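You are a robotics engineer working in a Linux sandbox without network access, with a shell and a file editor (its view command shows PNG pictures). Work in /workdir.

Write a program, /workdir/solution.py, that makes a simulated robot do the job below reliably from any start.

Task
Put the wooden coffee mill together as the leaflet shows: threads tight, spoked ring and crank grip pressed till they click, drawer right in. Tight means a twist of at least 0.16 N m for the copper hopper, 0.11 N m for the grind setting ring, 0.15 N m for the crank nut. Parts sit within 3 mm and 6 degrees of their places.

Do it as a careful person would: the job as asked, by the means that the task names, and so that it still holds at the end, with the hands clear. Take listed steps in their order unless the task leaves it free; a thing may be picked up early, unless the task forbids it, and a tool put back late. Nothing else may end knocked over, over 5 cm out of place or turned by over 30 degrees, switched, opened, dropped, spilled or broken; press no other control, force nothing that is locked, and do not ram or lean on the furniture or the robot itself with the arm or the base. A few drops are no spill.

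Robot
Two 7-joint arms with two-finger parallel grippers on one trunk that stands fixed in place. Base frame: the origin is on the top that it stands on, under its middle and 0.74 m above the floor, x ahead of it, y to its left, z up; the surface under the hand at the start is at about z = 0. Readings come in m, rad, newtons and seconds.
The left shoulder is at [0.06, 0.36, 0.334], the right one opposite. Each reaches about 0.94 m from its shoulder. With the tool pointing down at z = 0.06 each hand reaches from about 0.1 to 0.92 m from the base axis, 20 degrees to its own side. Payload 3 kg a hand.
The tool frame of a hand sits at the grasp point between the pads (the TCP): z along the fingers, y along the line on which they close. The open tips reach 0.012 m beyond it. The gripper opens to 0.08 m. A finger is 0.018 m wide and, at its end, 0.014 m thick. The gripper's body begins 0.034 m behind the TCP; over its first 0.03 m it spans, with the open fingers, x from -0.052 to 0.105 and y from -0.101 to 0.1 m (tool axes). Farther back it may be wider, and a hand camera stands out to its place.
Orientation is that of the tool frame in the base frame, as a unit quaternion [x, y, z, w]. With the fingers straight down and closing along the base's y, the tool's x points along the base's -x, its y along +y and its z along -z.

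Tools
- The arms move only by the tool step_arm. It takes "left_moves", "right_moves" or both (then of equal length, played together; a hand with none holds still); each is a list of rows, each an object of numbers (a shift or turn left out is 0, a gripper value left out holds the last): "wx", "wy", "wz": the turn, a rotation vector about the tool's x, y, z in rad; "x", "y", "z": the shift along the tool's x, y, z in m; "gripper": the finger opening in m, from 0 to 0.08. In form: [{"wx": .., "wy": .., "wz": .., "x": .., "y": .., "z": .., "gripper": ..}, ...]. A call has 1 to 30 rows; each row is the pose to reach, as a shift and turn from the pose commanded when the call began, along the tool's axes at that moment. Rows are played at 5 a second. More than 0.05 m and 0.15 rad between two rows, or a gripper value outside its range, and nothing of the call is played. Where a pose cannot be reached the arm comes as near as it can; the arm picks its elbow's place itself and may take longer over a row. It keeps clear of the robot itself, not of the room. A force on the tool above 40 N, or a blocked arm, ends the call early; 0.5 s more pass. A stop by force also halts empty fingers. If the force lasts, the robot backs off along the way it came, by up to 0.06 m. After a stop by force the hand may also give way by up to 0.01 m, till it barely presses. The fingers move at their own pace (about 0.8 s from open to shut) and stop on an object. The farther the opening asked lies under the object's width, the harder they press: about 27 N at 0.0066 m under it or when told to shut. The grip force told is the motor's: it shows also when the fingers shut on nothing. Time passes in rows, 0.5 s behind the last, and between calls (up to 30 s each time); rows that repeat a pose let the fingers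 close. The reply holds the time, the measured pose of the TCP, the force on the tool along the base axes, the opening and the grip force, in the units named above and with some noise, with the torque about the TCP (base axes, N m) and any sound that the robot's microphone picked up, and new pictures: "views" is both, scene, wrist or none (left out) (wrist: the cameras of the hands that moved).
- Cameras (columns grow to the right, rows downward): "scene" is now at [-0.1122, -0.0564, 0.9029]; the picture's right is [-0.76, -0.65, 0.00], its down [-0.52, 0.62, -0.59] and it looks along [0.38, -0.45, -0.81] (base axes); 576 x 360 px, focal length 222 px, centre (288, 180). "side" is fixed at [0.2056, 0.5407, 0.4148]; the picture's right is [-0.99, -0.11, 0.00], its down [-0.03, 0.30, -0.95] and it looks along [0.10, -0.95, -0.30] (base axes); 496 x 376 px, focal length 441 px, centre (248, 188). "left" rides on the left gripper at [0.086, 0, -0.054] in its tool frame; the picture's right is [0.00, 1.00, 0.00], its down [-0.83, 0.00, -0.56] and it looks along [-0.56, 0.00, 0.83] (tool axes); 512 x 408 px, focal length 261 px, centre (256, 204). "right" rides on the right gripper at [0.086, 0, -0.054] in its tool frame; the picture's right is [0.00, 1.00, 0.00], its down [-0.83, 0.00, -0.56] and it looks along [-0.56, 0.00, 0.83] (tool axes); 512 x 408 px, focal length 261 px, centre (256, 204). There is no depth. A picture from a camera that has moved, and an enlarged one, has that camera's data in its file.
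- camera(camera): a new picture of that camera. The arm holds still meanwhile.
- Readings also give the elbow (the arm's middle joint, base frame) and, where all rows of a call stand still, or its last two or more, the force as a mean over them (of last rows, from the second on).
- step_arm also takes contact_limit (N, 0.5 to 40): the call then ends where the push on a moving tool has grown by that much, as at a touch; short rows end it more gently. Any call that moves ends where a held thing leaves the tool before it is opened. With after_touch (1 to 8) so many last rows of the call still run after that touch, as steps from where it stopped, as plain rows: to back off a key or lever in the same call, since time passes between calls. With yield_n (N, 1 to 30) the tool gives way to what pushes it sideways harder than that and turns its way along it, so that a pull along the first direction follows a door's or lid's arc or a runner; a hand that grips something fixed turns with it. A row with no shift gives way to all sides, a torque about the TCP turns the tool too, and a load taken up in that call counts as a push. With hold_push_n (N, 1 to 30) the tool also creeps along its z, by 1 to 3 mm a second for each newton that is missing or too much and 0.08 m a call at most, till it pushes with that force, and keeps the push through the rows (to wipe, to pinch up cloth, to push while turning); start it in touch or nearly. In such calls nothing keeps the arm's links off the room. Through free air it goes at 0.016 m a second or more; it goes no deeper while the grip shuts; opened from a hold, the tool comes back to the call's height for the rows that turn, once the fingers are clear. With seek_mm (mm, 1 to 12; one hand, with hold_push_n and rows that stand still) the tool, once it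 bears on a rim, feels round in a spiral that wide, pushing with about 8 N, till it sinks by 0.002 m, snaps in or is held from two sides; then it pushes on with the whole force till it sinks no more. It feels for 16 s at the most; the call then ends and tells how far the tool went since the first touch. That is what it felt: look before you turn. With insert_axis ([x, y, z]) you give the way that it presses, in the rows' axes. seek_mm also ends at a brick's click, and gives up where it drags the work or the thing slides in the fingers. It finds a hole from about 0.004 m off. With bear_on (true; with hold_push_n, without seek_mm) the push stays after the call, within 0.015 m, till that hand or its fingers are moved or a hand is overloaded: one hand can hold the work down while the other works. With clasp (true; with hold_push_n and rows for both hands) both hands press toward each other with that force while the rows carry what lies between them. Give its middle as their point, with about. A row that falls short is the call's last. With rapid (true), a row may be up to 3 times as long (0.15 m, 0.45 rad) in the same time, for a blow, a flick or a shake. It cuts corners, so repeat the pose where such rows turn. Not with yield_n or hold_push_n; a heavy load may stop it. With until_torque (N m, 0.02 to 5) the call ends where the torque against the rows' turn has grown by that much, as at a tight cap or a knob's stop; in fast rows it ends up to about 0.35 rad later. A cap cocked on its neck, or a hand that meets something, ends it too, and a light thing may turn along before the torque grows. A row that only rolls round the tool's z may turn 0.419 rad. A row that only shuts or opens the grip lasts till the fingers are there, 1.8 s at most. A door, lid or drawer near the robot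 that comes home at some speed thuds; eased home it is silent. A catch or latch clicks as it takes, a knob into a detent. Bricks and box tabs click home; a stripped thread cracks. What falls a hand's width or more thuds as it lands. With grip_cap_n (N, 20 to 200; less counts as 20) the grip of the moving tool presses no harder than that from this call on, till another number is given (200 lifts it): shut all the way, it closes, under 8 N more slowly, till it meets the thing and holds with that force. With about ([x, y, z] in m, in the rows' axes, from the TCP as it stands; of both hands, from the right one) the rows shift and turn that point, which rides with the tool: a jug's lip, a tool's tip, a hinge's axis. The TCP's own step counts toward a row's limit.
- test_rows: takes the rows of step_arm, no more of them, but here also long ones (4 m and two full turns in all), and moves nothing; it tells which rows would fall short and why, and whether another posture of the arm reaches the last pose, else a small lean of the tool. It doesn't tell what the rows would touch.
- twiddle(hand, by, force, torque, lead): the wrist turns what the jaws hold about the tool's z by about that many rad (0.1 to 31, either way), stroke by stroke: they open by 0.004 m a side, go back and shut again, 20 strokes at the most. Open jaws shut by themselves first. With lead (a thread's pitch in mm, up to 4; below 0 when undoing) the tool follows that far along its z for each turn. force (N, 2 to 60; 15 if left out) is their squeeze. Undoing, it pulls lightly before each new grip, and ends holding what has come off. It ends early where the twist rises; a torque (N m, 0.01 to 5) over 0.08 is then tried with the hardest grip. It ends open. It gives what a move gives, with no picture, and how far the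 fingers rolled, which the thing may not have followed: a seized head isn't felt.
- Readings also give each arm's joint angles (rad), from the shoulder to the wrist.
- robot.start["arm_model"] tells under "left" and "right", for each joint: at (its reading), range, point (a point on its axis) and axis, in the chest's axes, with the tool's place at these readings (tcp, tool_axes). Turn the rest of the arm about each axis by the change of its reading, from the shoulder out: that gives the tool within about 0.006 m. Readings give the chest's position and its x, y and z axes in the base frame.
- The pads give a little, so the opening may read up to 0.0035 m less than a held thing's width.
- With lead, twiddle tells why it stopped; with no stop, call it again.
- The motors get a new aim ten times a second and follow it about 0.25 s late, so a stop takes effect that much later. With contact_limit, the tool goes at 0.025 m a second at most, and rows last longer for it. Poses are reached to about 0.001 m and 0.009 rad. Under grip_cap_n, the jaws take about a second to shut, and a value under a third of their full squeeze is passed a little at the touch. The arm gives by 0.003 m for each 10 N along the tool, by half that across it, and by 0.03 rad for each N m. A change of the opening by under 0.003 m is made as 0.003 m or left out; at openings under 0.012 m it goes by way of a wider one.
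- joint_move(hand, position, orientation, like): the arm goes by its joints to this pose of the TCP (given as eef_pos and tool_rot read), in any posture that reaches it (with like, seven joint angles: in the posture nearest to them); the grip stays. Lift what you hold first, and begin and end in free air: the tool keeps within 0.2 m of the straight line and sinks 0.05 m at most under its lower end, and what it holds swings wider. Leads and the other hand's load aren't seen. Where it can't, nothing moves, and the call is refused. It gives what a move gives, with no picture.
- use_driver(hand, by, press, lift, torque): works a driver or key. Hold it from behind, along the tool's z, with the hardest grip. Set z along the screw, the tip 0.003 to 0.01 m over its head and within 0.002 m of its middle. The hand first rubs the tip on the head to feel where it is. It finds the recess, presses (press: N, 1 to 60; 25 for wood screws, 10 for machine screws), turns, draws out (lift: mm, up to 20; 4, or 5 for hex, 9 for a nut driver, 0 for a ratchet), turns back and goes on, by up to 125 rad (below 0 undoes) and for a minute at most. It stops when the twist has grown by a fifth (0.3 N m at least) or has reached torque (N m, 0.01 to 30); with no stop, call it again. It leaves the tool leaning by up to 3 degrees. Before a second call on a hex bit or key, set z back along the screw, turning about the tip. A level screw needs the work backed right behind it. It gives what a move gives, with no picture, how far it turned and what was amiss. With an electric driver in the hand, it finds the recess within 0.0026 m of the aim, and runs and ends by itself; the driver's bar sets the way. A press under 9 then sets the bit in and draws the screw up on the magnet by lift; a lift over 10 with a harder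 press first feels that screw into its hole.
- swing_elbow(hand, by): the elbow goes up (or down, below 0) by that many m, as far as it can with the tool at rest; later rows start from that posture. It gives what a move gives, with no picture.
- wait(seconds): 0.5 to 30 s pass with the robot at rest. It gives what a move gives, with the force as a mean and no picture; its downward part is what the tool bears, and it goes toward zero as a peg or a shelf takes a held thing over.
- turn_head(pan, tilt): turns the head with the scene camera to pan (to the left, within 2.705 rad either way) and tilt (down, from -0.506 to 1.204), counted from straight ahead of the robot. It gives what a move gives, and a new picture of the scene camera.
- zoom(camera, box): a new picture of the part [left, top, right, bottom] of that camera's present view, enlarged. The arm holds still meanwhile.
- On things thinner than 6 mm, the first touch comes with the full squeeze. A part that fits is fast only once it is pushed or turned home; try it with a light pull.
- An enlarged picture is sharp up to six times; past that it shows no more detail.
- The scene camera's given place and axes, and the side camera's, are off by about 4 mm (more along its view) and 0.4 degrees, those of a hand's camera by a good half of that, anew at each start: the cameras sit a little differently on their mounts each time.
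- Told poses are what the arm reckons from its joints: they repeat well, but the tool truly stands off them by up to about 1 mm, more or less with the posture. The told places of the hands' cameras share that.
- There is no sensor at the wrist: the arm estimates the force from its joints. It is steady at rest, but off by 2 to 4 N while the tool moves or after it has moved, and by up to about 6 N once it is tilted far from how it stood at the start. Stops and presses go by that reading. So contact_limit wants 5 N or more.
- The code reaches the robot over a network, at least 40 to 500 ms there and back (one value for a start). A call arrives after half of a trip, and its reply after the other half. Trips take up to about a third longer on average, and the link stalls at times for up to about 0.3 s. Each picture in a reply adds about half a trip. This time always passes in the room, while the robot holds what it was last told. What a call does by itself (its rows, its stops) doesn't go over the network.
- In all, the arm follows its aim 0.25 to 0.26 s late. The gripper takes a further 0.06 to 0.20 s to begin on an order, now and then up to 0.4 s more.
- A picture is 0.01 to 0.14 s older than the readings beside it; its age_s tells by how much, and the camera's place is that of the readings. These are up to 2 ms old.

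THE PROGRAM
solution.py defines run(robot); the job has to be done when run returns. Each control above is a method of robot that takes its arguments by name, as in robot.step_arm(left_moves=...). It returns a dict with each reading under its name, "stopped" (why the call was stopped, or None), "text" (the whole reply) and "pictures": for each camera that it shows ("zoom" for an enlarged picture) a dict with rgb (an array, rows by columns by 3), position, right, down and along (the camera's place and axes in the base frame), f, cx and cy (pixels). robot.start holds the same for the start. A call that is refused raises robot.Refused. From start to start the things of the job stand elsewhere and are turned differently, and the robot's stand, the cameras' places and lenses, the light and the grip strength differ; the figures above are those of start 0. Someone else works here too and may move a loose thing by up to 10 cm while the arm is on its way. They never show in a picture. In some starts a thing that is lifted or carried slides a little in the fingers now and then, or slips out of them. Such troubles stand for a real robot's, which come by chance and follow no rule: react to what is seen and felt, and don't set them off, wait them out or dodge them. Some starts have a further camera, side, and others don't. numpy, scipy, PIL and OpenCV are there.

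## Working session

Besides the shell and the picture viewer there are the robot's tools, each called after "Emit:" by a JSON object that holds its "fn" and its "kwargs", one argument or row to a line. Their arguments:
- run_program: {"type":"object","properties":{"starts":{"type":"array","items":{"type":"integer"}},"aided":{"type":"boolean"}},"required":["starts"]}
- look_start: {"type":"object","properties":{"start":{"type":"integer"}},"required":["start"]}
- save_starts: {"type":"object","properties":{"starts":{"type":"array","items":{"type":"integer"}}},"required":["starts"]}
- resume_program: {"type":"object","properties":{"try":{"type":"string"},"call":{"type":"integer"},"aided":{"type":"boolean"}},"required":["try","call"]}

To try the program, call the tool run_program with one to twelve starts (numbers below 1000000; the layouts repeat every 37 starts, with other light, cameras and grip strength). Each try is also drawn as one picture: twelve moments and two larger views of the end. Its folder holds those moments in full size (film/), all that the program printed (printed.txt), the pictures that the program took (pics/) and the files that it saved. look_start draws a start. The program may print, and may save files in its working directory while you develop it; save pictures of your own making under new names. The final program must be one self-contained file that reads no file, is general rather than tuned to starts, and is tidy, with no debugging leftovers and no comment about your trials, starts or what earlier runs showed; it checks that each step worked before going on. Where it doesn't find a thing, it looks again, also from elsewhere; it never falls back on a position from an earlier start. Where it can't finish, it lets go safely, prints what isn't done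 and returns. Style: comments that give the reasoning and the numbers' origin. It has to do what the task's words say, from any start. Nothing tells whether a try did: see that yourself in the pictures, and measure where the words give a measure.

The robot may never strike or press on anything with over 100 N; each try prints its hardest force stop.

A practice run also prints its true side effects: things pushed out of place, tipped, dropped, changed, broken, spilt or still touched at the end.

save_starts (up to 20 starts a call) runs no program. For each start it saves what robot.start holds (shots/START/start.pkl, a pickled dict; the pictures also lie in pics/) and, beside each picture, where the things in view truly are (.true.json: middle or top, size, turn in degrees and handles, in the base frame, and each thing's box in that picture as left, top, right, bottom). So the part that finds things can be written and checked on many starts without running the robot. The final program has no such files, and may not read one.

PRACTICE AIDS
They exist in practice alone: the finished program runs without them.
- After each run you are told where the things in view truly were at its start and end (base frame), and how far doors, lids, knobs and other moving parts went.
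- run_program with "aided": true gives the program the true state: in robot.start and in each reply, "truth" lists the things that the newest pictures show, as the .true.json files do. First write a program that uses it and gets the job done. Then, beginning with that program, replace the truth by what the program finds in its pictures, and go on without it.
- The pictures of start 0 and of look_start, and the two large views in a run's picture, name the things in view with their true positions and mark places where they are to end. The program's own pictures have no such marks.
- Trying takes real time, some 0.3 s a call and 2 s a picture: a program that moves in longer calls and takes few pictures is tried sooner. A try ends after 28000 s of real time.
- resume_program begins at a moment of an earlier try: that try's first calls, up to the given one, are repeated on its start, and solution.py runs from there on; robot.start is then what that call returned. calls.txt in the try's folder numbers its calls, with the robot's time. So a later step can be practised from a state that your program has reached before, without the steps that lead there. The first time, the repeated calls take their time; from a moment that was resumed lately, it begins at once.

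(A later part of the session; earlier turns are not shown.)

```bash
cd /workdir; cat dev/src/30_arm.py dev/src/50_cell.py
```

```text
# --------------------------------------------------------------------------------------
# The arms. The controller knows nothing of the room, and a wall stands beside the right
# arm, so every move is first played through on a model made of balls.
# --------------------------------------------------------------------------------------
# Points on the seven joint axes and the TCP with all joints at zero, from the shoulder:
# robot.start["arm_model"] turned back to zero. Joints 1, 3, 5, 7 turn about z, the rest
# about y; the left arm counts its z joints the other way round.
JOINT_POINTS = np.array([[0, 0, 0], [0, 0, 0], [0, 0, .316], [.0825, 0, .316], [0, 0, .7],
                         [0, 0, .7], [-.088, 0, .807], [-.088, 0, .907]])


def both_sides(balls):
    """The balls (x, y, z, radius, ...) and their mirror images in y."""
    return balls + [(x, -y, *rest) for x, y, *rest in balls if y]


# (x, y, z, radius, joint that carries it), in the same zero posture.
LINK_BALLS = np.array(both_sides([
    (0, .065, 0, .065, 0), (0, 0, .09, .068, 1), (0, 0, .16, .064, 1), (0, 0, .23, .064, 2),
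    (.045, .03, .28, .06, 2), (.0825, .052, .316, .062, 2), (.04, .03, .365, .06, 3),
    (0, 0, .41, .062, 3), (0, 0, .47, .06, 4), (0, .04, .53, .052, 4), (0, .07, .59, .044, 4),
    (0, .075, .645, .044, 4), (0, .072, .7, .058, 4), (0, 0, .7, .058, 5),
    (-.045, .03, .7, .052, 5), (-.088, .02, .675, .054, 5), (-.088, 0, .725, .05, 5)]))
UPPER_ARM = LINK_BALLS[:, 4] < 2
# The gripper in its tool frame, outlined in side views: flange, body, a box on its -x
# side, and the camera on its stalk.
HAND_BALLS = np.array(both_sides(
    [(0, 0, -.135, .048), (0, .065, -.118, .032), (0, .085, -.095, .022)]
    + [(0, y, -.054, .021) for y in np.linspace(0, .084, 8)]
    + [(0, y, -.08, .03) for y in np.linspace(0, .075, 4)]
    + [(-.037, .008, -.056, .019), (-.037, .008, -.074, .019), (.045, 0, -.092, .01),
       (.063, 0, -.083, .01), (.094, .005, -.067, .021)]))
# A finger, with y counted from its pad's face.
FINGER_BALLS = np.array([(x, .007, z, .0068) for x in (-.0035, .0035) for z in (.0055, -.003)]
                        + [(0, .014, -.014, .01), (0, .017, -.026, .011)])
FINGER_TIP = 0.012
OPEN = 0.08

ROW_SHIFT, ROW_TURN, MAX_ROWS = 0.04, 0.13, 30   # a little under what step_arm allows
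JOINT_MARGIN = 0.06      # nearer to a limit the controller starts to swing the elbow out
# One arm waits with its hand high in front of its shoulder while the other works.
REST = np.array([0, -0.9, 0, 2.2, 0, 1.3, 0])
TRAVEL_GAP = 0.02        # room kept round arm and load on the way
LOAD_CEILING = 0.33      # no part has to be carried higher to get over the shaft


class Arm:
    def __init__(self, cell, side):
        self.cell, self.side = cell, side
        model = cell.robot.start["arm_model"][side]
        self.shoulder = np.array(model["point"][0]) + cell.robot.start["chest position"]
        self.sign = np.where(np.arange(7) % 2, 1, np.sign(model["axis"][0][2]))
        self.low, self.high = np.array(model["range"]).T
        self.command = self.tool
        self.load = None          # the Thing in the fingers
        self.in_hand = None       # its pose in the tool frame
        self.hold = None          # how it was taken
        self.grasp = None         # the way by which it was taken
        self.way_in = []          # the first two poses of the straight way that the hand is on
        self.random = np.random.default_rng(0)

    # ---- readings ----
    def reading(self, name):
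        return np.array(self.cell.reply[f"{self.side}_{name}"])

    @property
    def joints(self):
        return self.reading("joint angles")

    @property
    def tool(self):
        return pose(self.reading("eef_pos"), Rotation.from_quat(self.reading("tool_rot")).as_matrix())

    @property
    def width(self):
        return float(self.reading("width"))

    @property
    def other(self):
        return next(arm for arm in self.cell.arms if arm is not self)

    # ---- kinematics ----
    def frames(self, joints):
        """Rotations and places of the seven joints and the tool, for an array of postures."""
        angles = np.asarray(joints) * self.sign
        rot, place = np.eye(3), np.broadcast_to(self.shoulder, angles.shape[:-1] + (3,))
        rots, places = [], []
        for k in range(7):
            rot = rot @ turn(1 if k % 2 else 2, angles[..., k])
            rots.append(rot)
            places.append(place)
            place = place + rot @ (JOINT_POINTS[k + 1] - JOINT_POINTS[k])
        return np.stack(rots + [rot], -3), np.stack(places + [place], -2)

    def tool_at(self, joints):
        rots, places = self.frames(joints)
        return pose(places[7], rots[7])

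    def slack(self, joints):
        """How far the joint nearest to a limit is from it."""
        return np.minimum(joints - self.low, self.high - joints).min(-1)

    def postures(self, tool, count=120):
        """All postures that reach a pose, sampled along the last joint (closed form)."""
        q7 = np.linspace(self.low[6], self.high[6], count) * self.sign[6]
        rot6 = tool[:3, :3] @ turn(2, -q7)
        wrist = tool[:3, 3] - self.shoulder - rot6 @ (JOINT_POINTS[7] - JOINT_POINTS[5])
        upper, fore = JOINT_POINTS[3], JOINT_POINTS[5] - JOINT_POINTS[3]
        bend = (norm(wrist) ** 2 - upper @ upper - fore @ fore) / (2 * norm(upper) * norm(fore))
        q7, rot6, wrist, bend = (a[abs(bend) < 1] for a in (q7, rot6, wrist, bend))
        q4 = np.arccos(bend) + np.arctan2(upper[0], upper[2]) - np.arctan2(fore[0], fore[2])
        # The line from shoulder to wrist, as forearm and wrist see it, gives joints 5 and 6.
        seen4 = turn(1, -q4) @ upper + fore
        seen6 = np.einsum("nji,nj->ni", rot6, wrist)
        ratio = seen4[:, 2] / np.hypot(seen6[:, 0], seen6[:, 2])
        found = []
        for flip6, flip2 in itertools.product((1, -1), repeat=2):
            q6 = flip6 * np.arccos(np.clip(ratio, -1, 1)) - np.arctan2(seen6[:, 0], seen6[:, 2])
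            seen5 = np.einsum("nij,nj->ni", turn(1, q6), seen6)
            q5 = np.arctan2(seen4[:, 1], seen4[:, 0]) - np.arctan2(seen5[:, 1], seen5[:, 0])
            rot3 = rot6 @ turn(1, -q6) @ turn(2, -q5) @ turn(1, -q4)
            q1 = np.arctan2(flip2 * rot3[:, 1, 2], flip2 * rot3[:, 0, 2])
            q2 = flip2 * np.arccos(np.clip(rot3[:, 2, 2], -1, 1))
            q3 = np.arctan2(flip2 * rot3[:, 2, 1], -flip2 * rot3[:, 2, 0])
            middle6 = (self.low[5] + self.high[5]) / 2
            joints = np.c_[q1, q2, q3, q4, wrap(q5), wrap(q6 - middle6) + middle6, q7]
            found.append((joints * self.sign)[abs(ratio) < 1])
        joints = np.vstack(found)
        return joints[self.slack(joints) > JOINT_MARGIN]

    def follow(self, joints, tools):
        """The postures that step_arm goes through: it takes the smallest joint steps.

        Works on several first postures at once. Gives (poses, postures, 7), and for each
        first posture whether the way stays reachable and off the joint limits."""
        joints, way = np.atleast_2d(joints), []
        good = np.ones(len(joints), bool)
        for tool in tools:
            before = joints
            for _ in range(2):
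                rots, places = self.frames(joints)
                axes = np.where((np.arange(7) % 2)[:, None], rots[:, :7, :, 1], rots[:, :7, :, 2])
                jacobian = np.concatenate([np.cross(axes, places[:, 7:] - places[:, :7]), axes], 2)
                jacobian *= self.sign[:, None]
                spin = np.cross(rots[:, 7], tool[:3, :3], axisa=1, axisb=0).sum(1) / 2
                error = np.c_[tool[:3, 3] - places[:, 7], spin]
                gram = jacobian.transpose(0, 2, 1) @ jacobian + 1e-5 * np.eye(6)
                joints = joints + (jacobian @ np.linalg.solve(gram, error[..., None]))[..., 0]
            good &= (norm(error) < 0.004) & (abs(joints - before).max(1) < 0.25)
            good &= self.slack(joints) > JOINT_MARGIN / 2
            way.append(joints)
        return np.array(way), good

    # ---- room ----
    def hand_balls(self, opening, loaded=True):
        fingers = FINGER_BALLS + (0, opening / 2, 0, 0)
        balls = [HAND_BALLS, fingers, fingers * (1, -1, 1, 1)]
        if loaded and self.load is not None:
            own = self.load.model.balls
            balls.append(np.c_[carry(self.in_hand, own[:, :3]), own[:, 3]])
        return np.vstack(balls)

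    def balls(self, joints, hand):
        """Centres of the link balls and of the hand's balls for an array of postures."""
        rots, places = self.frames(joints)
        owner = LINK_BALLS[:, 4].astype(int)
        links = places[..., owner, :] + np.einsum("...nij,nj->...ni", rots[..., owner, :, :],
                                                  LINK_BALLS[:, :3] - JOINT_POINTS[owner])
        return links, places[..., 7:, :] + hand[:, :3] @ np.swapaxes(rots[..., 7, :, :], -1, -2)

    def link_gap(self, joints, blocks, other_joints):
        """Room between the links and the obstacles, and between the hand and the robot."""
        hand = self.hand_balls(OPEN)
        links, tips = self.balls(joints, hand)
        radii = LINK_BALLS[:, 3]
        gap = (blocks.distance(links[..., ~UPPER_ARM, :]) - radii[~UPPER_ARM]).min(-1)
        far_hand = self.other.hand_balls(OPEN)
        pairs = [(tips, hand[:, 3], links[..., UPPER_ARM, :], radii[UPPER_ARM]),
                 (np.concatenate([links, tips], -2), np.r_[radii, hand[:, 3]],
                  np.vstack(self.other.balls(other_joints, far_hand)), np.r_[radii, far_hand[:, 3]])]
        for mine, my_radii, theirs, their_radii in pairs:
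            square = ((mine ** 2).sum(-1)[..., :, None] + (theirs ** 2).sum(-1)[..., None, :]
                      - 2 * mine @ np.swapaxes(theirs, -1, -2))
            apart = np.sqrt(np.maximum(square, 0)) - my_radii[:, None] - their_radii
            gap = np.minimum(gap, apart.min((-1, -2)))
        return gap

    def travel_gaps(self, joints, blocks):
        """Room round the links, round the hand, above the height of loose parts, and under a load's ceiling."""
        hand = self.hand_balls(self.width)
        tips = self.balls(joints, hand)[1]
        return np.stack([self.link_gap(joints, blocks, self.other.joints),
                         (blocks.distance(tips) - hand[:, 3]).min(-1),
                         (tips[..., 2] - hand[:, 3]).min(-1) - self.cell.floor + TRAVEL_GAP,
                         (LOAD_CEILING if self.load else 2) - tips[..., -1, 2] + TRAVEL_GAP], -1)

    # ---- straight moves ----
    def play(self, tools, opening=None, **options):
        """Plays poses as step_arm rows; opening is one value or one for each pose."""
        rows = []
        for tool, gap in zip(tools, np.broadcast_to(opening, len(tools))):
            step = inverse(self.command) @ tool
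            values = np.r_[step[:3, 3], rotvec_of(step[:3, :3])].round(6)
            rows.append(dict(zip(("x", "y", "z", "wx", "wy", "wz"), values.tolist())))
            if gap is not None:
                rows[-1]["gripper"] = float(np.clip(gap, 0, OPEN))
        reply = self.cell.call("step_arm", **{f"{self.side}_moves": rows}, **options)
        self.expect(tools[-1], reply["stopped"])
        return reply

    def expect(self, command, stopped=False):
        """Keeps track of the commanded pose, from which rows count.

        Each move lands up to half a millimetre off at random; counting from the reading
        instead would add the last move's error to the next."""
        error = inverse(command) @ self.tool
        self.command = command.copy()
        if stopped or norm(error[:3, 3]) > 4 * MM:
            self.command[:3, 3] = self.tool[:3, 3]
        if norm(rotvec_of(error[:3, :3])) > 0.02:
            self.command[:3, :3] = self.tool[:3, :3]
        if self.load and (self.width < self.hold.width - 5 * MM or "left the tool" in self.cell.reply["text"]):
            thing, self.load = self.load, None
            thing.lose(self.tool[:3, 3])
            raise Trouble(f"the {thing} slipped out of the fingers")

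    def line(self, tool, step=ROW_SHIFT, opening=None, **options):
        """Goes straight to a pose; tells whether it got there without a stop."""
        tools = between(self.command, tool, step, ROW_TURN)
        return not any(self.play(tools[k:k + MAX_ROWS], opening, **options)["stopped"]
                       for k in range(0, len(tools), MAX_ROWS))

    def rise(self, height, step=ROW_SHIFT):
        return self.line(shifted(self.command, height * UP), step)

    def back_off(self):
        """Draws the hand back as far as where its straight way began."""
        if len(self.way_in) == 2:
            out = unit((self.way_in[0] - self.way_in[1])[:3, 3])
            left = (self.way_in[0] - self.command)[:3, 3] @ out
            if left > 2 * MM:
                self.line(shifted(self.command, left * out), 0.015)

    def fingers(self, opening, **options):
        return self.play([self.command], opening, **options)

    def putting(self, point, place):
        """The command that brings a point of the load to a place without turning the tool.

        The tool's turn is a little off, too, but stays as it is while none is asked for."""
        return pose(place - self.tool[:3, :3] @ carry(self.in_hand, point), self.command[:3, :3])

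    # ---- travel ----
    def route(self, goal, blocks):
        """Postures between which straight joint moves keep clear, or None."""
        start = self.joints
        ends = np.array([start, goal])
        end_gaps = self.travel_gaps(ends, blocks) - 0.002

        def free_part(a, b):
            way = np.linspace(a, b, int(abs(b - a).max() / 0.04) + 2)
            # A move may begin or end nearer to things than it should pass them.
            wanted = (end_gaps + 0.03 * norm(way[:, None] - ends)[..., None]).min(1)
            short = self.travel_gaps(way, blocks) < np.minimum(wanted, TRAVEL_GAP)
            blocked = np.flatnonzero(short.any(1))
            return (True, b) if not len(blocked) else (False, way[max(blocked[0] - 3, 0)])

        def raised(joints):
            tool = self.tool_at(joints)
            for height in (0.05, 0.1, 0.16):
                way, good = self.follow(joints, between(tool, shifted(tool, height * UP), 0.02, 1))
                if good[0]:
                    yield [way[-1, 0]]

        def tool_path(way):
            places = self.frames(np.linspace(way[:-1], way[1:], 8))[1][..., 7, :]
            return norm(np.diff(places, axis=0)).sum()

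        # Mostly the straight way will do, or one that begins or ends with a lift.
        simple = [[start] + first + last + [goal]
                  for first, last in itertools.product([[], *raised(start)], [[], *raised(goal)])]
        for way in sorted(simple, key=tool_path):
            if all(free_part(a, b)[0] for a, b in zip(way, way[1:])):
                return way[1:]
        found = list(filter(None, (self.grown_route(start, goal, free_part) for _ in range(3))))
        return min(found, key=tool_path)[1:] if found else None

    def grown_route(self, start, goal, free_part):
        """Grows random trees of free moves from both ends till they meet."""
        trees = [[(start, None)], [(goal, None)]]
        for attempt in range(600):
            spread = 0.3 + attempt / 300
            aim = start + (goal - start) * self.random.random() + self.random.normal(0, spread, 7)
            aim = np.clip(aim, self.low + 0.16, self.high - 0.16)
            tips = {}
            for k in (attempt % 2, 1 - attempt % 2):
                near = min(trees[k], key=lambda node: norm(node[0] - aim))
                met, aim = free_part(near[0], aim)
                tips[k] = (aim, near)
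                if norm(aim - near[0]) > 0.1:
                    trees[k].append(tips[k])
            if met:
                break
        else:
            return None
        halves = [[], []]
        for k, node in tips.items():
            while node:
                halves[k].append(node[0])
                node = node[1]
        way = halves[0][::-1] + halves[1][1:]
        for _ in range(40):      # cut corners
            if len(way) > 2:
                k = self.random.integers(1, len(way) - 1)
                nearer = (way[k - 1] + way[k + 1]) / 2
                nearer = nearer + (way[k] - nearer) * self.random.uniform(0.3, 0.9)
                if free_part(way[k - 1], way[k + 1])[0]:
                    del way[k]
                elif free_part(way[k - 1], nearer)[0] and free_part(nearer, way[k + 1])[0]:
                    way[k] = nearer
        return way

    def joint_line(self, goal):
        """A straight move in the joints, in pieces that joint_move takes as they are."""
        start = self.joints
        places = self.frames(np.linspace(start, goal, 15))[1][:, 7]
        bulge = norm(places - np.linspace(places[0], places[-1], 15)).max()
        if bulge > 0.12 or places[:, 2].min() < min(places[0, 2], places[-1, 2]) - 0.03:
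            return self.joint_line((start + goal) / 2) and self.joint_line(goal)
        tool = self.tool_at(goal)
        try:
            reply = self.cell.call("joint_move", hand=self.side, position=tool[:3, 3].tolist(),
                                   orientation=Rotation.from_matrix(tool[:3, :3]).as_quat().tolist(),
                                   like=goal.tolist())
        except self.cell.robot.Refused:
            if abs(goal - start).max() > 0.3:
                return self.joint_line((start + goal) / 2) and self.joint_line(goal)
            # Over so short a way the elbow stays near its planned place with rows as well.
            return self.line(tool) and norm(self.tool[:3, 3] - tool[:3, 3]) < 4 * MM
        self.expect(tool, reply["stopped"])
        return not reply["stopped"]

    def travel(self, goal):
        """Goes to a posture through free air."""
        way = self.route(goal, self.cell.blocks())
        if way is None:
            raise Trouble(f"no free way for the {self.side} arm")
        self.way_in = []
        for joints in way:
            if not self.joint_line(joints):
                raise Trouble(f"the {self.side} arm was stopped on its way")

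    def park(self):
        if abs(self.joints - REST).max() > 0.1:
            self.travel(REST)

    def strain(self, joints):
        """A cost for postures: near a limit, twisted, or with the elbow hanging out."""
        near_limit = np.maximum(0.3 - np.minimum(joints - self.low, self.high - joints), 0)
        elbow = self.frames(joints)[1][..., 3, 2]
        return (8 * (near_limit ** 2).sum(-1) / 0.3 + 0.25 * abs(joints[..., [0, 2, 4]]).sum(-1)
                + 6 * np.maximum(0.52 - elbow, 0))

    def best_posture(self, tools, blocks, other_joints=REST):
        """The cheapest posture at the first pose from which step_arm can go through the rest.

        Gives (cost, posture), or None."""
        # The last pose is mostly the hardest to reach, so the search runs backwards from it.
        joints = self.postures(tools[-1])
        if len(joints):
            joints = joints[self.link_gap(joints, blocks, other_joints) > TRAVEL_GAP / 2]
        if not len(joints):
            return None
        joints = joints[np.argsort(self.strain(joints))][:60]
        joints = joints[::1 + len(joints) // 16]
        way, good = self.follow(joints, along(tools[::-1], 0.015, 0.1))
        if not good.any():
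            return None
        way = way[:, good]
        gap = self.link_gap(way[::-3], blocks, other_joints).min(0)
        cost = (self.strain(way).max(0) + 0.25 * norm(way[-1] - self.joints)
                + 30 * np.maximum(0.04 - gap, 0))
        cost[gap < TRAVEL_GAP / 2] = np.inf
        best = np.argmin(cost)
        return (cost[best], way[-1, best]) if np.isfinite(cost[best]) else None



# --------------------------------------------------------------------------------------
# The cell: the robot, its hand cameras, and what is known of the room.
# --------------------------------------------------------------------------------------
# What a finger hides, with y counted from its pad's face: the pad and the knuckle.
FINGER_SCREENS = [Brick((-9, 9), (-0.3, 15), (-6.2, 11.2)), Brick((-11, 11), (7, 28), (-40, -6))]
# Four sharp edges of the black pad on the open finger at +y and at -y, measured in enlarged pictures.
PAD_EDGES = np.array([[(8.4, 49.25, -3), (8.4, 49.25, 8.5)], [(8.4, 43, 9.86), (8.4, 48, 9.86)],
                      [(6, 47.85, -5.6), (-7, 47.85, -5.6)], [(-8.3, 42, -5.6), (-8.3, 47, -5.6)]])
PADS = [Model("pad", [Wire(PAD_EDGES * (1, side, 1))], round_=False) for side in (1, -1)]
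# A hand camera is off by a good half of 4 mm (more along its view) and 0.4 degrees.
CAMERA_SPREAD = [2.5 * MM, 2.5 * MM, 5 * MM] + [0.25 * DEG] * 3
ARM_ERROR = 0.5 * MM        # the tool stands off its told place by up to 1 mm
GOOD_FIT = 0.55             # share of an outline that has to lie on edges; right fits give 0.7 up


def told_camera(shot):
    u, _, v = np.linalg.svd(np.c_[shot["right"], shot["down"], shot["along"]])
    return pose(shot["position"], u @ v)


class Cell:
    def __init__(self, robot):
        self.robot, self.reply = robot, robot.start
        self.arms = self.left, self.right = Arm(self, "left"), Arm(self, "right")
        self.things = {model: Thing(model) for model in (
            MILL, HOLDER, DRAWER, BURR, SHAFT, HOPPER, SPOKED, BUSH, SETTING, SPACER, CRANK, NUT, GRIP)}
        self.mill = self.things[MILL]
        self.fitted = {self.mill: np.eye(4)}      # what is on the mill, with its pose there
        self.lens = {arm: robot.start["pictures"][arm.side] for arm in self.arms}
        self.mount = {arm: inverse(arm.tool) @ told_camera(self.lens[arm]) for arm in self.arms}
        self.head_error = np.zeros(3)
        self.fixtures = []
        self.tape = self.wall = self.front = None     # y of the tape and the side wall, x of the front wall
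        self.settled = True       # whether the last readings were taken at rest
        self.sounds = []
        self.open_catches = 0     # how many were heard to spring open and have not clicked since

    def call(self, name, **arguments):
        reply = getattr(self.robot, name)(**arguments)
        if "left_eef_pos" in reply:
            self.reply, self.settled = reply, name == "wait"
        heard = " ".join(re.findall(r"heard: (.*)", reply["text"]))
        self.sounds.append(heard)
        for sound in re.findall("pop|snap|click", heard):
            self.open_catches = max(self.open_catches + (1 if sound == "pop" else -1), 0)
        return reply

    @property
    def floor(self):
        """The height that a travelling hand keeps: over the hopper, and over whatever is not found yet."""
        return max([0.06] + [thing.model.height + 0.01 for thing in self.things.values() if thing.frame is None])

    def standing(self, without=()):
        """The things whose place is known and which are in no hand."""
        return [thing for thing in self.things.values() if thing.frame is not None
                and thing not in without and all(thing is not arm.load for arm in self.arms)]

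    def loose(self):
        """The parts that may be put elsewhere; the shaft stands only in its holder."""
        return [thing for thing in self.standing(self.fitted)
                if thing.model is not HOLDER and (thing.model is not SHAFT or thing.lies)]

    def blocks(self):
        return Blocks([box_block(np.eye(4), (-1, 2), (-2, 2), (-1, 0))] + self.fixtures
                      + [block for thing in self.standing() for block in thing.blocks])

    def gaps(self, balls, things):
        """Room between balls (x, y, z, radius) and each of these things, and the fixtures (None)."""
        owned = [(None, block) for block in self.fixtures] + [(t, block) for t in things for block in t.blocks]
        apart = (Blocks([block for _, block in owned]).distances(balls[:, :3]) - balls[:, 3:]).min(0)
        gaps = {}
        for (owner, _), gap in zip(owned, apart):
            gaps[owner] = min(gap, gaps.get(owner, np.inf))
        return gaps

    def set_mill(self, frame):
        for thing, on_mill in self.fitted.items():
            thing.frame = frame @ on_mill

    def assembly(self):
        return joined("mill", [(thing.model, on_mill) for thing, on_mill in self.fitted.items()])

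    # ---- hand cameras ----
    def look(self, arm, point, size):
        """An enlarged picture from a hand camera that spans size round a point.

        The camera's told place does not keep to the hand as that rolls, so it is reckoned from the tool's."""
        if not self.settled:
            self.call("wait", seconds=0.5)
        tool = arm.tool
        whole = Picture(self.lens[arm], tool @ self.mount[arm])
        half = whole.size / 2 * np.clip(size / whole.pixel_size(point) / whole.size[1], 1 / 6, 1)
        middle = np.clip(whole.project(point), half, whole.size - half)
        box = np.r_[middle - half, middle + half].round().astype(int).tolist()
        shot = self.call("zoom", camera=arm.side, box=box)["pictures"]["zoom"]
        fingers = [(solid, tool @ upright(0, 0, 0, side) @ pose((0, arm.width / 2, 0)))
                   for solid in FINGER_SCREENS for side in (0, np.pi)]
        return Picture(shot, whole.camera, fingers, tool)

    def screen(self, picture, subjects, arm):
        """Lets the other things hide what lies behind them in a picture."""
        others = [(thing.model, thing.frame) for thing in self.standing(subjects)]
        if arm.load is not None and arm.load not in subjects:
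            others.append((arm.load.model, picture.tool @ arm.in_hand))
        picture.screens = picture.fingers + [
            (solid, frame) for model, frame in others for solid in model.solids
            if picture.shows(picture.project(carry(frame, model.skin))).any()]

    def calibrate(self, arm):
        """Finds how the camera truly sits on the hand, from the pads of the open fingers.

        That makes it exact where it counts: at the fingers and just beyond them."""
        arm.fingers(OPEN)
        sightings, seen = [], []
        for pad in PADS:
            picture = self.look(arm, carry(arm.tool, pad.middle), 0.042)
            picture.screens = []
            sightings.append((picture, pad))
            seen.append(best_shift(picture, pad, picture.tool, picture.camera[:3, :2].T, 10 * MM, 0.5 * MM)[0])

        def place(numbers):
            back = inverse(nudged(np.eye(4), np.eye(4), numbers))
            return [picture.camera @ back @ inverse(picture.camera) @ picture.tool for picture, _ in sightings]

        def misses(scaled):
            pixels = [picture.project(carry(frame, pad.skin[::9])) - picture.project(carry(found, pad.skin[::9]))
                      for (picture, pad), frame, found in zip(sightings, place(scaled * CAMERA_SPREAD), seen)]
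            return np.r_[np.vstack(pixels).ravel() / 3, scaled]

        # The first guess comes from the two pads singly, the last from all their edges together.
        guess = least_squares(misses, np.zeros(6)).x * CAMERA_SPREAD
        numbers, share = adjust(sightings, place, CAMERA_SPREAD, (1.5 * MM, 0.8 * MM, 0.4 * MM), guess)
        if share < GOOD_FIT:
            raise Trouble(f"the {arm.side} camera does not show the fingers as it should")
        self.mount[arm] = self.mount[arm] @ nudged(np.eye(4), np.eye(4), numbers)
        return share

    def search(self, picture, model, frame, reach, yaw_reach):
        """Finds a part that stands up to reach off on the table, and is turned by up to yaw_reach."""
        middle = carry(frame, model.middle)
        step = np.clip(reach / 12, 0.8 * MM, 2.5 * MM)
        turns = int(yaw_reach * model.size / 2 / (1.5 * step))
        yaws = np.arange(-turns, turns + 1) * yaw_reach / max(turns, 1)
        frame = best_turn(picture, model, frame, middle, yaws, reach, step)[0]
        return fit(picture, model, frame, pose(carry(frame, model.middle)),
                   [3 * MM, 3 * MM, ARM_ERROR, 0, 0, min(yaw_reach, 0.1)], max(1.5 * step, 1.5 * MM))
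```

```bash
cd /workdir; cat dev/src/55_planning.py dev/src/60_handling.py
```

```text
# --------------------------------------------------------------------------------------
# Planning: which arm takes a part, by which hold, and what has to be moved first.
# Costs are on the scale of Arm.strain, where an easy posture costs about 1.
# --------------------------------------------------------------------------------------
PAD = np.array([(x, 0, z) for x in np.linspace(-8.4, 8.4, 7) for z in np.linspace(-5.6, 12, 11)]) * MM
YAWS = np.arange(0, 360, 20) * DEG
HAND_GAP = 2.5 * MM         # least room between the hand and a thing beside it
LOAD_GAP = 6 * MM           # the same for a load, of which only points on the skin are checked
LIFT = 0.08                 # from this height above its grasp the camera has a part in the middle
CLEARING_COST = 2.5         # for each part that has to be put aside first
STAGING_COST = 2.5          # for setting the part itself down and taking it anew


class Hold:
    """One way to grasp a part: the tool's pose in the part's frame, and the width there."""

    def __init__(self, tool, width, cost):
        self.tool, self.width, self.cost = tool, width, cost
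        self.opening = min(width + 14 * MM, OPEN)
        self.lean = tilt_of(tool @ np.diag([1, -1, -1, 1]))


def holds(width, band, pitches, at=(0, 0), yaws=(0,), cost=0.0):
    """Holds whose pads reach down to the foot of a band of heights (mm) and bear on it at a place.

    The pitches (degrees) come in the order of preference."""
    found = []
    for yaw, (rank, pitch) in itertools.product(yaws, enumerate(pitches)):
        rot = hand_rot(yaw * DEG, pitch * DEG)
        pad = PAD @ rot.T
        height = band[0] * MM - pad[:, 2].min()
        bearing = pad[pad[:, 2] + height <= band[1] * MM].mean(0)
        place = np.r_[np.array(at) * MM - bearing[:2], height]
        found.append(Hold(pose(place, rot), width * MM, cost + 0.3 * rank))
    return found


# Up to 55 degrees a hold can put a part on the mill; the steeper ones are for lying parts.
LEANS = (0, 20, -20, 35, -35, 45, -45, 55, -55, 70, -70, 88, -88)

# The band of each hold is what stays free once the part is on the mill. Over the shaft,
# whose tip would meet the palm, the planner finds that only the leaning holds will do.
HOLDS = {
    MILL: holds(51.2, (71.5, 80), (0,), yaws=range(0, 360, 30)),
    DRAWER: [hold for side in (1, -1) for hold in
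             holds(74, (12, 34), side * np.array([15, 30, 0]), (0, -20), (-90 * side,))
             + holds(3.7, (17, 34), side * np.array([15, 30, 0]), (35.15, -18), (-90 * side,), 1.5)
             + holds(3.7, (17, 34), side * np.array([15, 30, 0]), (-35.15, -18), (-90 * side,), 1.5)
             + holds(74, (12, 34), side * np.array([-15, -30]), (0, 10), (-90 * side,), 2.0)
             + holds(3.7, (17, 34), (0, 20, -20), (0, 54.65), (90 + 90 * side,), 2.0)],
    BURR: holds(42, (11, 19), LEANS),
    SHAFT: holds(8, (84, 103), LEANS),
    HOPPER: holds(59.2, (32, 54), (40, 35, 45, 0, 20, -20, -45, 55, 88, -88)),
    SPOKED: holds(23.2, (12.5, 20), (35, 45, 0, 20, -20, -45)),
    BUSH: holds(20, (17, 23), LEANS),
    SETTING: holds(39.8, (9, 20), LEANS),
    SPACER: holds(20, (1.5, 9), LEANS),
    # With its arm towards the camera the crank hides the shaft.
    CRANK: holds(18, (1.5, 10), (0, 20, -20)) + holds(18, (1.5, 10), (0, 20, -20), yaws=(180,), cost=2.0),
    NUT: holds(24.4, (4.5, 14), LEANS),
    # The ball sits where the pads' grooves cross, 3 mm beyond the TCP.
    GRIP: [Hold(pose((0, 0, 0.0235), hand_rot(0, pitch * DEG)) @ pose((0, 0, -0.003)), 0.0288, 0.3 * rank)
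           for rank, pitch in enumerate(LEANS)],
}


# Holds that only serve to put a part elsewhere: the crank by its pin, a lying part by its ends.
SPARE_HOLDS = {model: [Hold(pose((0.003, 0, model.height / 2), turn(1, -np.pi / 2) @ turn(2, side)),
                            model.height, 2.0) for side in (np.pi / 2, -np.pi / 2)]
               for model in (BURR, HOPPER, BUSH, SETTING, SPACER, NUT, GRIP)}
SPARE_HOLDS[CRANK] = holds(7, (11, 23), (0, 20), (72, 0), range(0, 360, 30), 2.0)


def way_down(tool, rise):
    return [shifted(tool, rise * UP), tool]


def cheapest(options):
    return min(filter(None, options), key=lambda option: option.cost, default=None)


class Planner:
    def __init__(self, cell):
        self.cell = cell

    def best_way(self, arm, ways, opening, thing=None, in_hand=None, may_clear=False, other_joints=REST):
        """The cheapest of several ways (lists of tool poses), or None.

        thing is what the hand is after, and in_hand its pose if it is carried. With may_clear,
        loose parts in the way only add to the cost and are named."""
        cell = self.cell
        others = cell.standing([thing])
        movable = cell.loose() if may_clear else []
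        rated = []
        for way in ways:
            tools = along(way, 0.015, 0.2)
            balls = swept(tools, arm.hand_balls(opening, loaded=False))
            if (balls[:, 2] < balls[:, 3] - 0.5 * MM).any():
                continue
            gaps = cell.gaps(balls, others)
            if in_hand is not None:
                skin = np.c_[thing.model.skin, np.full(len(thing.model.skin), LOAD_GAP - HAND_GAP)]
                load = swept(np.array(tools) @ in_hand, skin)
                for other, gap in cell.gaps(load, [t for t in others if t not in cell.fitted]).items():
                    gaps[other] = min(gap, gaps[other])
                balls = np.vstack([balls, load])
            in_way = [other for other in gaps if gaps[other] < HAND_GAP]
            if all(other in movable for other in in_way):
                tightest = min(gap for other, gap in gaps.items() if other not in in_way)
                rated.append(SimpleNamespace(cost=CLEARING_COST * len(in_way) + 100 * max(0.012 - tightest, 0),
                                             arm=arm, tools=way, in_way=in_way, room=balls))
        best, blocks = None, cell.blocks()
        for option in sorted(rated, key=lambda option: option.cost):
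            if best and best.cost < option.cost + 1.4:
                break
            posture = arm.best_posture(option.tools, blocks, other_joints)
            if posture:
                option.cost, option.posture = option.cost + posture[0], posture[1]
                best = cheapest([best, option])
        return best

    def best_grasp(self, arm, thing, frame, hold, may_clear):
        # The pads have to be at one height; a lying round part is counted round from its top.
        first = np.arctan2(frame[2, 1], frame[2, 0]) if tilt_of(frame) > 0.5 else 0
        turns = first + YAWS if thing.model.round else [0]
        tools = [frame @ upright(0, 0, 0, spin) @ hold.tool for spin in turns]
        tools = [tool for tool in tools if tool[2, 2] < -0.5 and abs(tool[2, 1]) < 0.25]
        # On a thin lying part the pads stop just short of the table.
        tools = [shifted(tool, np.clip(1.2 * MM - carry(tool, PAD)[:, 2].min(), 0, 5 * MM) * UP) for tool in tools]
        grasp = self.best_way(arm, [way_down(tool, LIFT) for tool in tools], hold.opening, thing, may_clear=may_clear)
        if grasp:
            grasp.hold, grasp.in_hand = hold, inverse(grasp.tools[-1]) @ frame
            grasp.cost += hold.cost
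        return grasp

    def plan(self, thing, options, work, arms, may_clear=True):
        """Chooses the arm and hold with which a part is taken and its work is done.

        work(grasp) gives the ways that do the work with the tool at that pose on the part.
        Gives the best grasp that suits the work (or None) and the best use for each arm and hold."""
        best, uses = None, []
        for hold, arm in itertools.product(sorted(options, key=lambda h: h.cost), arms[::-1]):
            if best and best.cost < hold.cost + 2.6:
                break
            use = self.best_way(arm, work(hold.tool), hold.opening, thing, inverse(hold.tool), may_clear)
            if use:
                use.hold = hold
                uses.append(use)
                grasp = self.best_grasp(arm, thing, thing.frame, hold, may_clear)
                if grasp:
                    grasp.cost, grasp.use = grasp.cost + use.cost, use
                    best = cheapest([best, grasp])
        return best, sorted(uses, key=lambda use: use.cost + use.hold.cost)

    def spots(self, thing, keep_clear):
        """Places on the job's side of the tape where a part can be put, the best first."""
        cell, model = self.cell, thing.model
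        grid = np.array([(x, y, 0.01) for x in np.arange(0.12, 0.58, 0.015)
                         for y in np.arange(cell.wall + 0.08, cell.tape, 0.015)])
        reach = model.size / 2 if thing.lies else norm((model.skin - model.middle)[:, :2]).max()
        beside = Blocks(cell.fixtures + [block for other in cell.standing([thing]) for block in other.blocks])
        room = beside.distance(grid) - reach
        for balls in keep_clear:
            low = balls[balls[:, 2] - balls[:, 3] < model.height + 0.01]
            if len(low):
                room = np.minimum(room, cKDTree(low[:, :2]).query(grid[:, :2])[0] - reach - low[:, 3].mean())
        # An arm works best some 0.42 m from its shoulder; 45 mm round a part let the fingers in.
        awkward = np.min([abs(norm((grid - arm.shoulder)[:, :2]) - 0.42) for arm in cell.arms], 0)
        merit = np.minimum(room, 0.045) - 0.15 * awkward - 0.03 * norm(grid - cell.mill.middle)
        chosen = []
        for k in np.argsort(-merit):
            if room[k] > 0.012 and all(norm(grid[k] - other) > 0.04 for other in chosen):
                chosen.append(grid[k])
        return [upright(*place[:2]) for place in chosen]

    def plan_move(self, thing, keep_clear, suits=lambda frame: True, may_clear=True):
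        """A grasp and a use that set a part down at a free spot that suits.

        A lying part is stood up if that can be done, else it is laid down again."""
        model = thing.model
        grasps = [self.best_grasp(arm, thing, thing.frame, hold, may_clear)
                  for hold in HOLDS[model] + SPARE_HOLDS.get(model, []) for arm in self.cell.arms]
        grasps = sorted(filter(None, grasps), key=lambda grasp: grasp.cost)
        for rot in [np.eye(3)] * (model is not SHAFT) + [thing.frame[:3, :3]] * bool(thing.lies):
            rest = model.resting(rot)
            able = [grasp for grasp in grasps if (rest @ inverse(grasp.in_hand))[2, 2] < -0.5]
            able = [grasp for grasp in able if len(grasp.in_way) == len(able[0].in_way)][:5]
            for spot in self.spots(thing, keep_clear)[:25] if able else []:
                frames = [spot @ upright(0, 0, 0, yaw) @ rest for yaw in YAWS[::2]]
                if model.round and rot[2, 2] == 1:
                    frames = frames if suits(frames[0]) else []
                else:
                    frames = [frame for frame in frames if suits(frame)]
                for grasp in able if frames else []:
                    grasp.work = lambda tool: [way_down(frame @ tool, LIFT) for frame in frames]
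                    grasp.use = self.best_way(grasp.arm, grasp.work(inverse(grasp.in_hand)), grasp.hold.opening,
                                              thing, grasp.in_hand)
                    if grasp.use and grasp.use.cost < 4:
                        return grasp
        return None


# --------------------------------------------------------------------------------------
# Taking parts and setting them down.
# --------------------------------------------------------------------------------------
TOUCH = 7.0                 # N; the force reading is off by up to 4 N on the move


class Hands(Planner):
    # ---- moving ----
    def go(self, way):
        """Brings an arm to the beginning of a way, with the other arm parked."""
        way.arm.other.park()
        way.arm.travel(way.posture)
        way.arm.way_in = way.tools[:2]

    def feel(self, arm, goal, slow=0.0, limit=TOUCH):
        """Goes straight to a pose, ending at a touch; gives how far it stayed short.

        A stop comes a quarter of a second late, so the last stretch is done in short rows.
        The force reading can stop the hand in free air, so a stop counts only if the next
        try gets no farther."""
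        short = np.inf
        for _ in range(5):
            far, start, tools = norm((goal - arm.command)[:3, 3]), arm.command, []
            if far > slow + 2 * MM and short == np.inf:
                start = pose(goal[:3, 3] + (start - goal)[:3, 3] * slow / far, goal[:3, :3])
                tools = between(arm.command, start, 0.01, 0.05)
            tools += between(start, goal, 0.8 * MM, 0.05)
            stopped = any(arm.play(tools[k:k + MAX_ROWS], contact_limit=limit)["stopped"]
                          for k in range(0, len(tools), MAX_ROWS))
            before, short = short, norm((goal - arm.tool)[:3, 3])
            if not stopped or before - short < 0.7 * MM:
                break
        return short

    # ---- looking ----
    def face(self, point, distance, arms, headings=YAWS):
        """Takes a hand camera to where it looks down at a point along one of the headings.

        Gives the arm, or None if none gets there."""
        options = []
        for arm in arms:
            ahead = carry(self.cell.mount[arm], (0, 0, distance))
            ways = [[pose(point, hand_rot(heading, pitch * DEG)) @ pose(-ahead)]
                    for heading in headings for pitch in (0, 15)]
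            options.append(self.best_way(arm, ways, OPEN))
        way = cheapest(options)
        if way:
            self.go(way)
            return way.arm

    def locate(self, thing, arm, reach=0.015):
        """Places a part anew from where the hand is."""
        cell = self.cell
        picture = cell.look(arm, thing.middle, thing.model.size + 2 * reach)
        cell.screen(picture, [thing], arm)
        turns = 40 * DEG if thing.lies else 0 if thing.model.round else 12 * DEG
        frame, share = cell.search(picture, thing.model, thing.frame, reach, turns)
        if share < GOOD_FIT:
            for lost in [thing] + [cell.things[HOLDER]] * (thing.model is SHAFT and not thing.lies):
                lost.lose(lost.middle)
            raise Trouble(f"the {thing} is not where it was")
        frame[2, 3] = thing.frame[2, 3]
        thing.frame = frame

    def see_load(self, arm):
        """Looks how the part truly sits in the fingers; it may have slid on the pads or swung between them."""
        cell, model = self.cell, arm.load.model
        picture = cell.look(arm, carry(arm.tool @ arm.in_hand, model.middle), model.size + 0.016)
        tool = picture.tool
        frame = tool @ arm.in_hand
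        askew = 3 * DEG if model is GRIP else 0.7 * DEG       # flat pads do not set a ball straight
        spread = np.array([0.6 * MM, 0.3 * MM, 0.8 * MM, askew, 2 * DEG, askew])
        seen, share = fit(picture, model, frame, tool, spread, 1.5 * MM)
        expected, needed = len(picture.outline(model, frame)[0]), share + 0.08
        # One picture says little about the distance, so only what weight can do is tried: a slide
        # straight down or up, and a swing between the pads. It has to fit clearly better.
        tries = [best_shift(picture, model, swung(frame, tool[:3, 3], swing * tool[:3, 1]), [UP], 8 * MM, 0.5 * MM)
                 for swing in np.arange(-24, 25, 3) * DEG]
        for start, _ in sorted(tries, key=lambda found: -found[1])[:3]:
            other, other_share = fit(picture, model, start, tool, 1.5 * spread, 1.2 * MM)
            other_share *= min(len(picture.outline(model, other)[0]) / max(expected, 1), 1)
            if other_share > needed:
                seen, share, needed = other, other_share, other_share
        if share < GOOD_FIT:
            raise Trouble(f"the {arm.load} does not sit in the fingers as it was taken")
        arm.in_hand = inverse(tool) @ seen

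    def see_mill(self, arm):
        """Places the mill anew as this arm's camera sees it; each arm's told place is off by up to 1 mm."""
        cell, model = self.cell, self.cell.assembly()
        frame = upright(*cell.mill.frame[:2, 3], 0, yaw_of(cell.mill.frame))
        picture = cell.look(arm, carry(frame, model.middle), 0.19)
        cell.screen(picture, cell.fitted, arm)
        frame, share = cell.search(picture, model, frame, 0.02, 6 * DEG)
        if share < GOOD_FIT:
            raise Trouble("the mill is not where it was")
        cell.set_mill(frame)
        return picture

    def inspect(self, arms, headings=YAWS):
        """Looks at the mill from where a camera has all of it in view; gives the arm and the picture."""
        top = max(thing.frame[2, 3] + thing.model.height for thing in self.cell.fitted)
        arm = self.face(carry(self.cell.mill.frame, (0, 0, top - 0.03)), 0.21, arms, headings)
        if arm is None:
            raise Trouble("no camera gets a view of the mill")
        if arm.width < 0.05:
            arm.fingers(OPEN)
        return arm, self.see_mill(arm)

    # ---- taking and leaving ----
    def close_on(self, thing, arm, hold, tool):
        """Comes down to a part from above and shuts the fingers on it."""
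        arm.line(shifted(tool, 0.045 * UP))
        if self.feel(arm, tool) > 2 * MM:
            raise Trouble(f"the hand met something on its way to the {thing}")
        arm.fingers(0)
        if not -4 * MM < arm.width - hold.width < 2 * MM:
            arm.fingers(hold.opening)
            raise Trouble(f"the fingers did not close on the {thing}")
        arm.load, arm.in_hand, arm.hold = thing, inverse(arm.tool) @ thing.frame, hold
        # The fingers push the part to their middle.
        arm.in_hand[1, 3] = inverse(hold.tool)[1, 3]

    def take(self, thing, grasp):
        self.go(grasp)
        grasp.arm.grasp = grasp
        grasp.arm.fingers(grasp.hold.opening)
        self.locate(thing, grasp.arm)
        self.close_on(thing, grasp.arm, grasp.hold, thing.frame @ inverse(grasp.in_hand))

    def bring(self, arm, work):
        """Lifts the load and carries it to the beginning of the best way that does the work."""
        arm.rise(LIFT, 0.015)
        way = self.best_way(arm, work(inverse(arm.in_hand)), arm.hold.opening, arm.load, arm.in_hand)
        if way is None:
            raise Trouble(f"no way to bring the {arm.load}")
        self.go(way)
        return way

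    def let_go(self, arm):
        arm.load.frame, arm.load = arm.tool @ arm.in_hand, None
        arm.fingers(arm.hold.opening)

    def set_down(self, way):
        """Lowers the load along a way till it rests on the table, and leaves it there."""
        arm, thing = way.arm, way.arm.load
        spot = way.tools[-1] @ arm.in_hand
        with contextlib.suppress(Trouble):      # it is looked at again once it is down
            self.see_load(arm)
        tool = spot @ inverse(arm.in_hand)
        arm.line(shifted(tool, 0.025 * UP))
        self.feel(arm, shifted(tool, -1 * MM * UP), 0.008)
        self.let_go(arm)
        thing.frame = spot
        arm.rise(LIFT)
        self.locate(thing, arm)

    def put_back(self, arm):
        """Returns the load to where it came from; how it then stands has to be seen anew."""
        thing = arm.load
        arm.back_off()
        self.go(arm.grasp)
        down = arm.putting((0, 0, 0), thing.frame[:3, 3])
        arm.line(pose(np.r_[down[:2, 3], arm.command[2, 3] - 0.03], down[:3, :3]))
        self.feel(arm, down, 0.02)
        self.let_go(arm)
        thing.lose(thing.middle)

    def move(self, thing, keep_clear, suits=lambda frame: True, depth=2):
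        """Puts a part elsewhere on the table; tells whether there was a way."""
        grasp = self.plan_move(thing, keep_clear, suits, depth > 0)
        if grasp and grasp.in_way:
            return (self.move(grasp.in_way[0], keep_clear + [grasp.room, grasp.use.room], depth=depth - 1)
                    and self.move(thing, keep_clear, suits, depth))
        if grasp:
            self.take(thing, grasp)
            self.set_down(self.bring(grasp.arm, grasp.work))
        return grasp is not None

    def prepare(self, thing, options, work, arms):
        """Moves parts about till a hand can take this one and do its work; gives that grasp."""
        for _ in range(10):
            grasp, uses = self.plan(thing, options, work, arms)
            if not uses:
                break

            def suits(frame):
                pairs = [(use.arm, use.hold) for use in uses[:2]]
                if tilt_of(frame) > 0.5:
                    # Laid down again, it has to point so that a leaning hand can stand it up.
                    pairs = [(arm, hold) for arm in self.cell.arms for hold in HOLDS[thing.model]
                             if grasp is None and 30 * DEG < hold.lean < 56 * DEG]
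                trials = (self.best_grasp(arm, thing, frame, hold, False) for arm, hold in pairs)
                return any(trial and trial.cost - trial.hold.cost < 3.5 for trial in trials)

            # Where no good hold for the work is to be had as the part stands, it is set down anew.
            if grasp is None or grasp.use.cost > uses[0].cost + STAGING_COST:
                if thing in self.cell.loose() and self.move(thing, [uses[0].room], suits):
                    continue
            if grasp is None:
                break
            in_way = grasp.in_way + grasp.use.in_way
            if not in_way:
                return grasp
            if not self.move(in_way[0], [grasp.room, grasp.use.room]):
                break
        raise Trouble(f"no hand can take the {thing} to its place")
```

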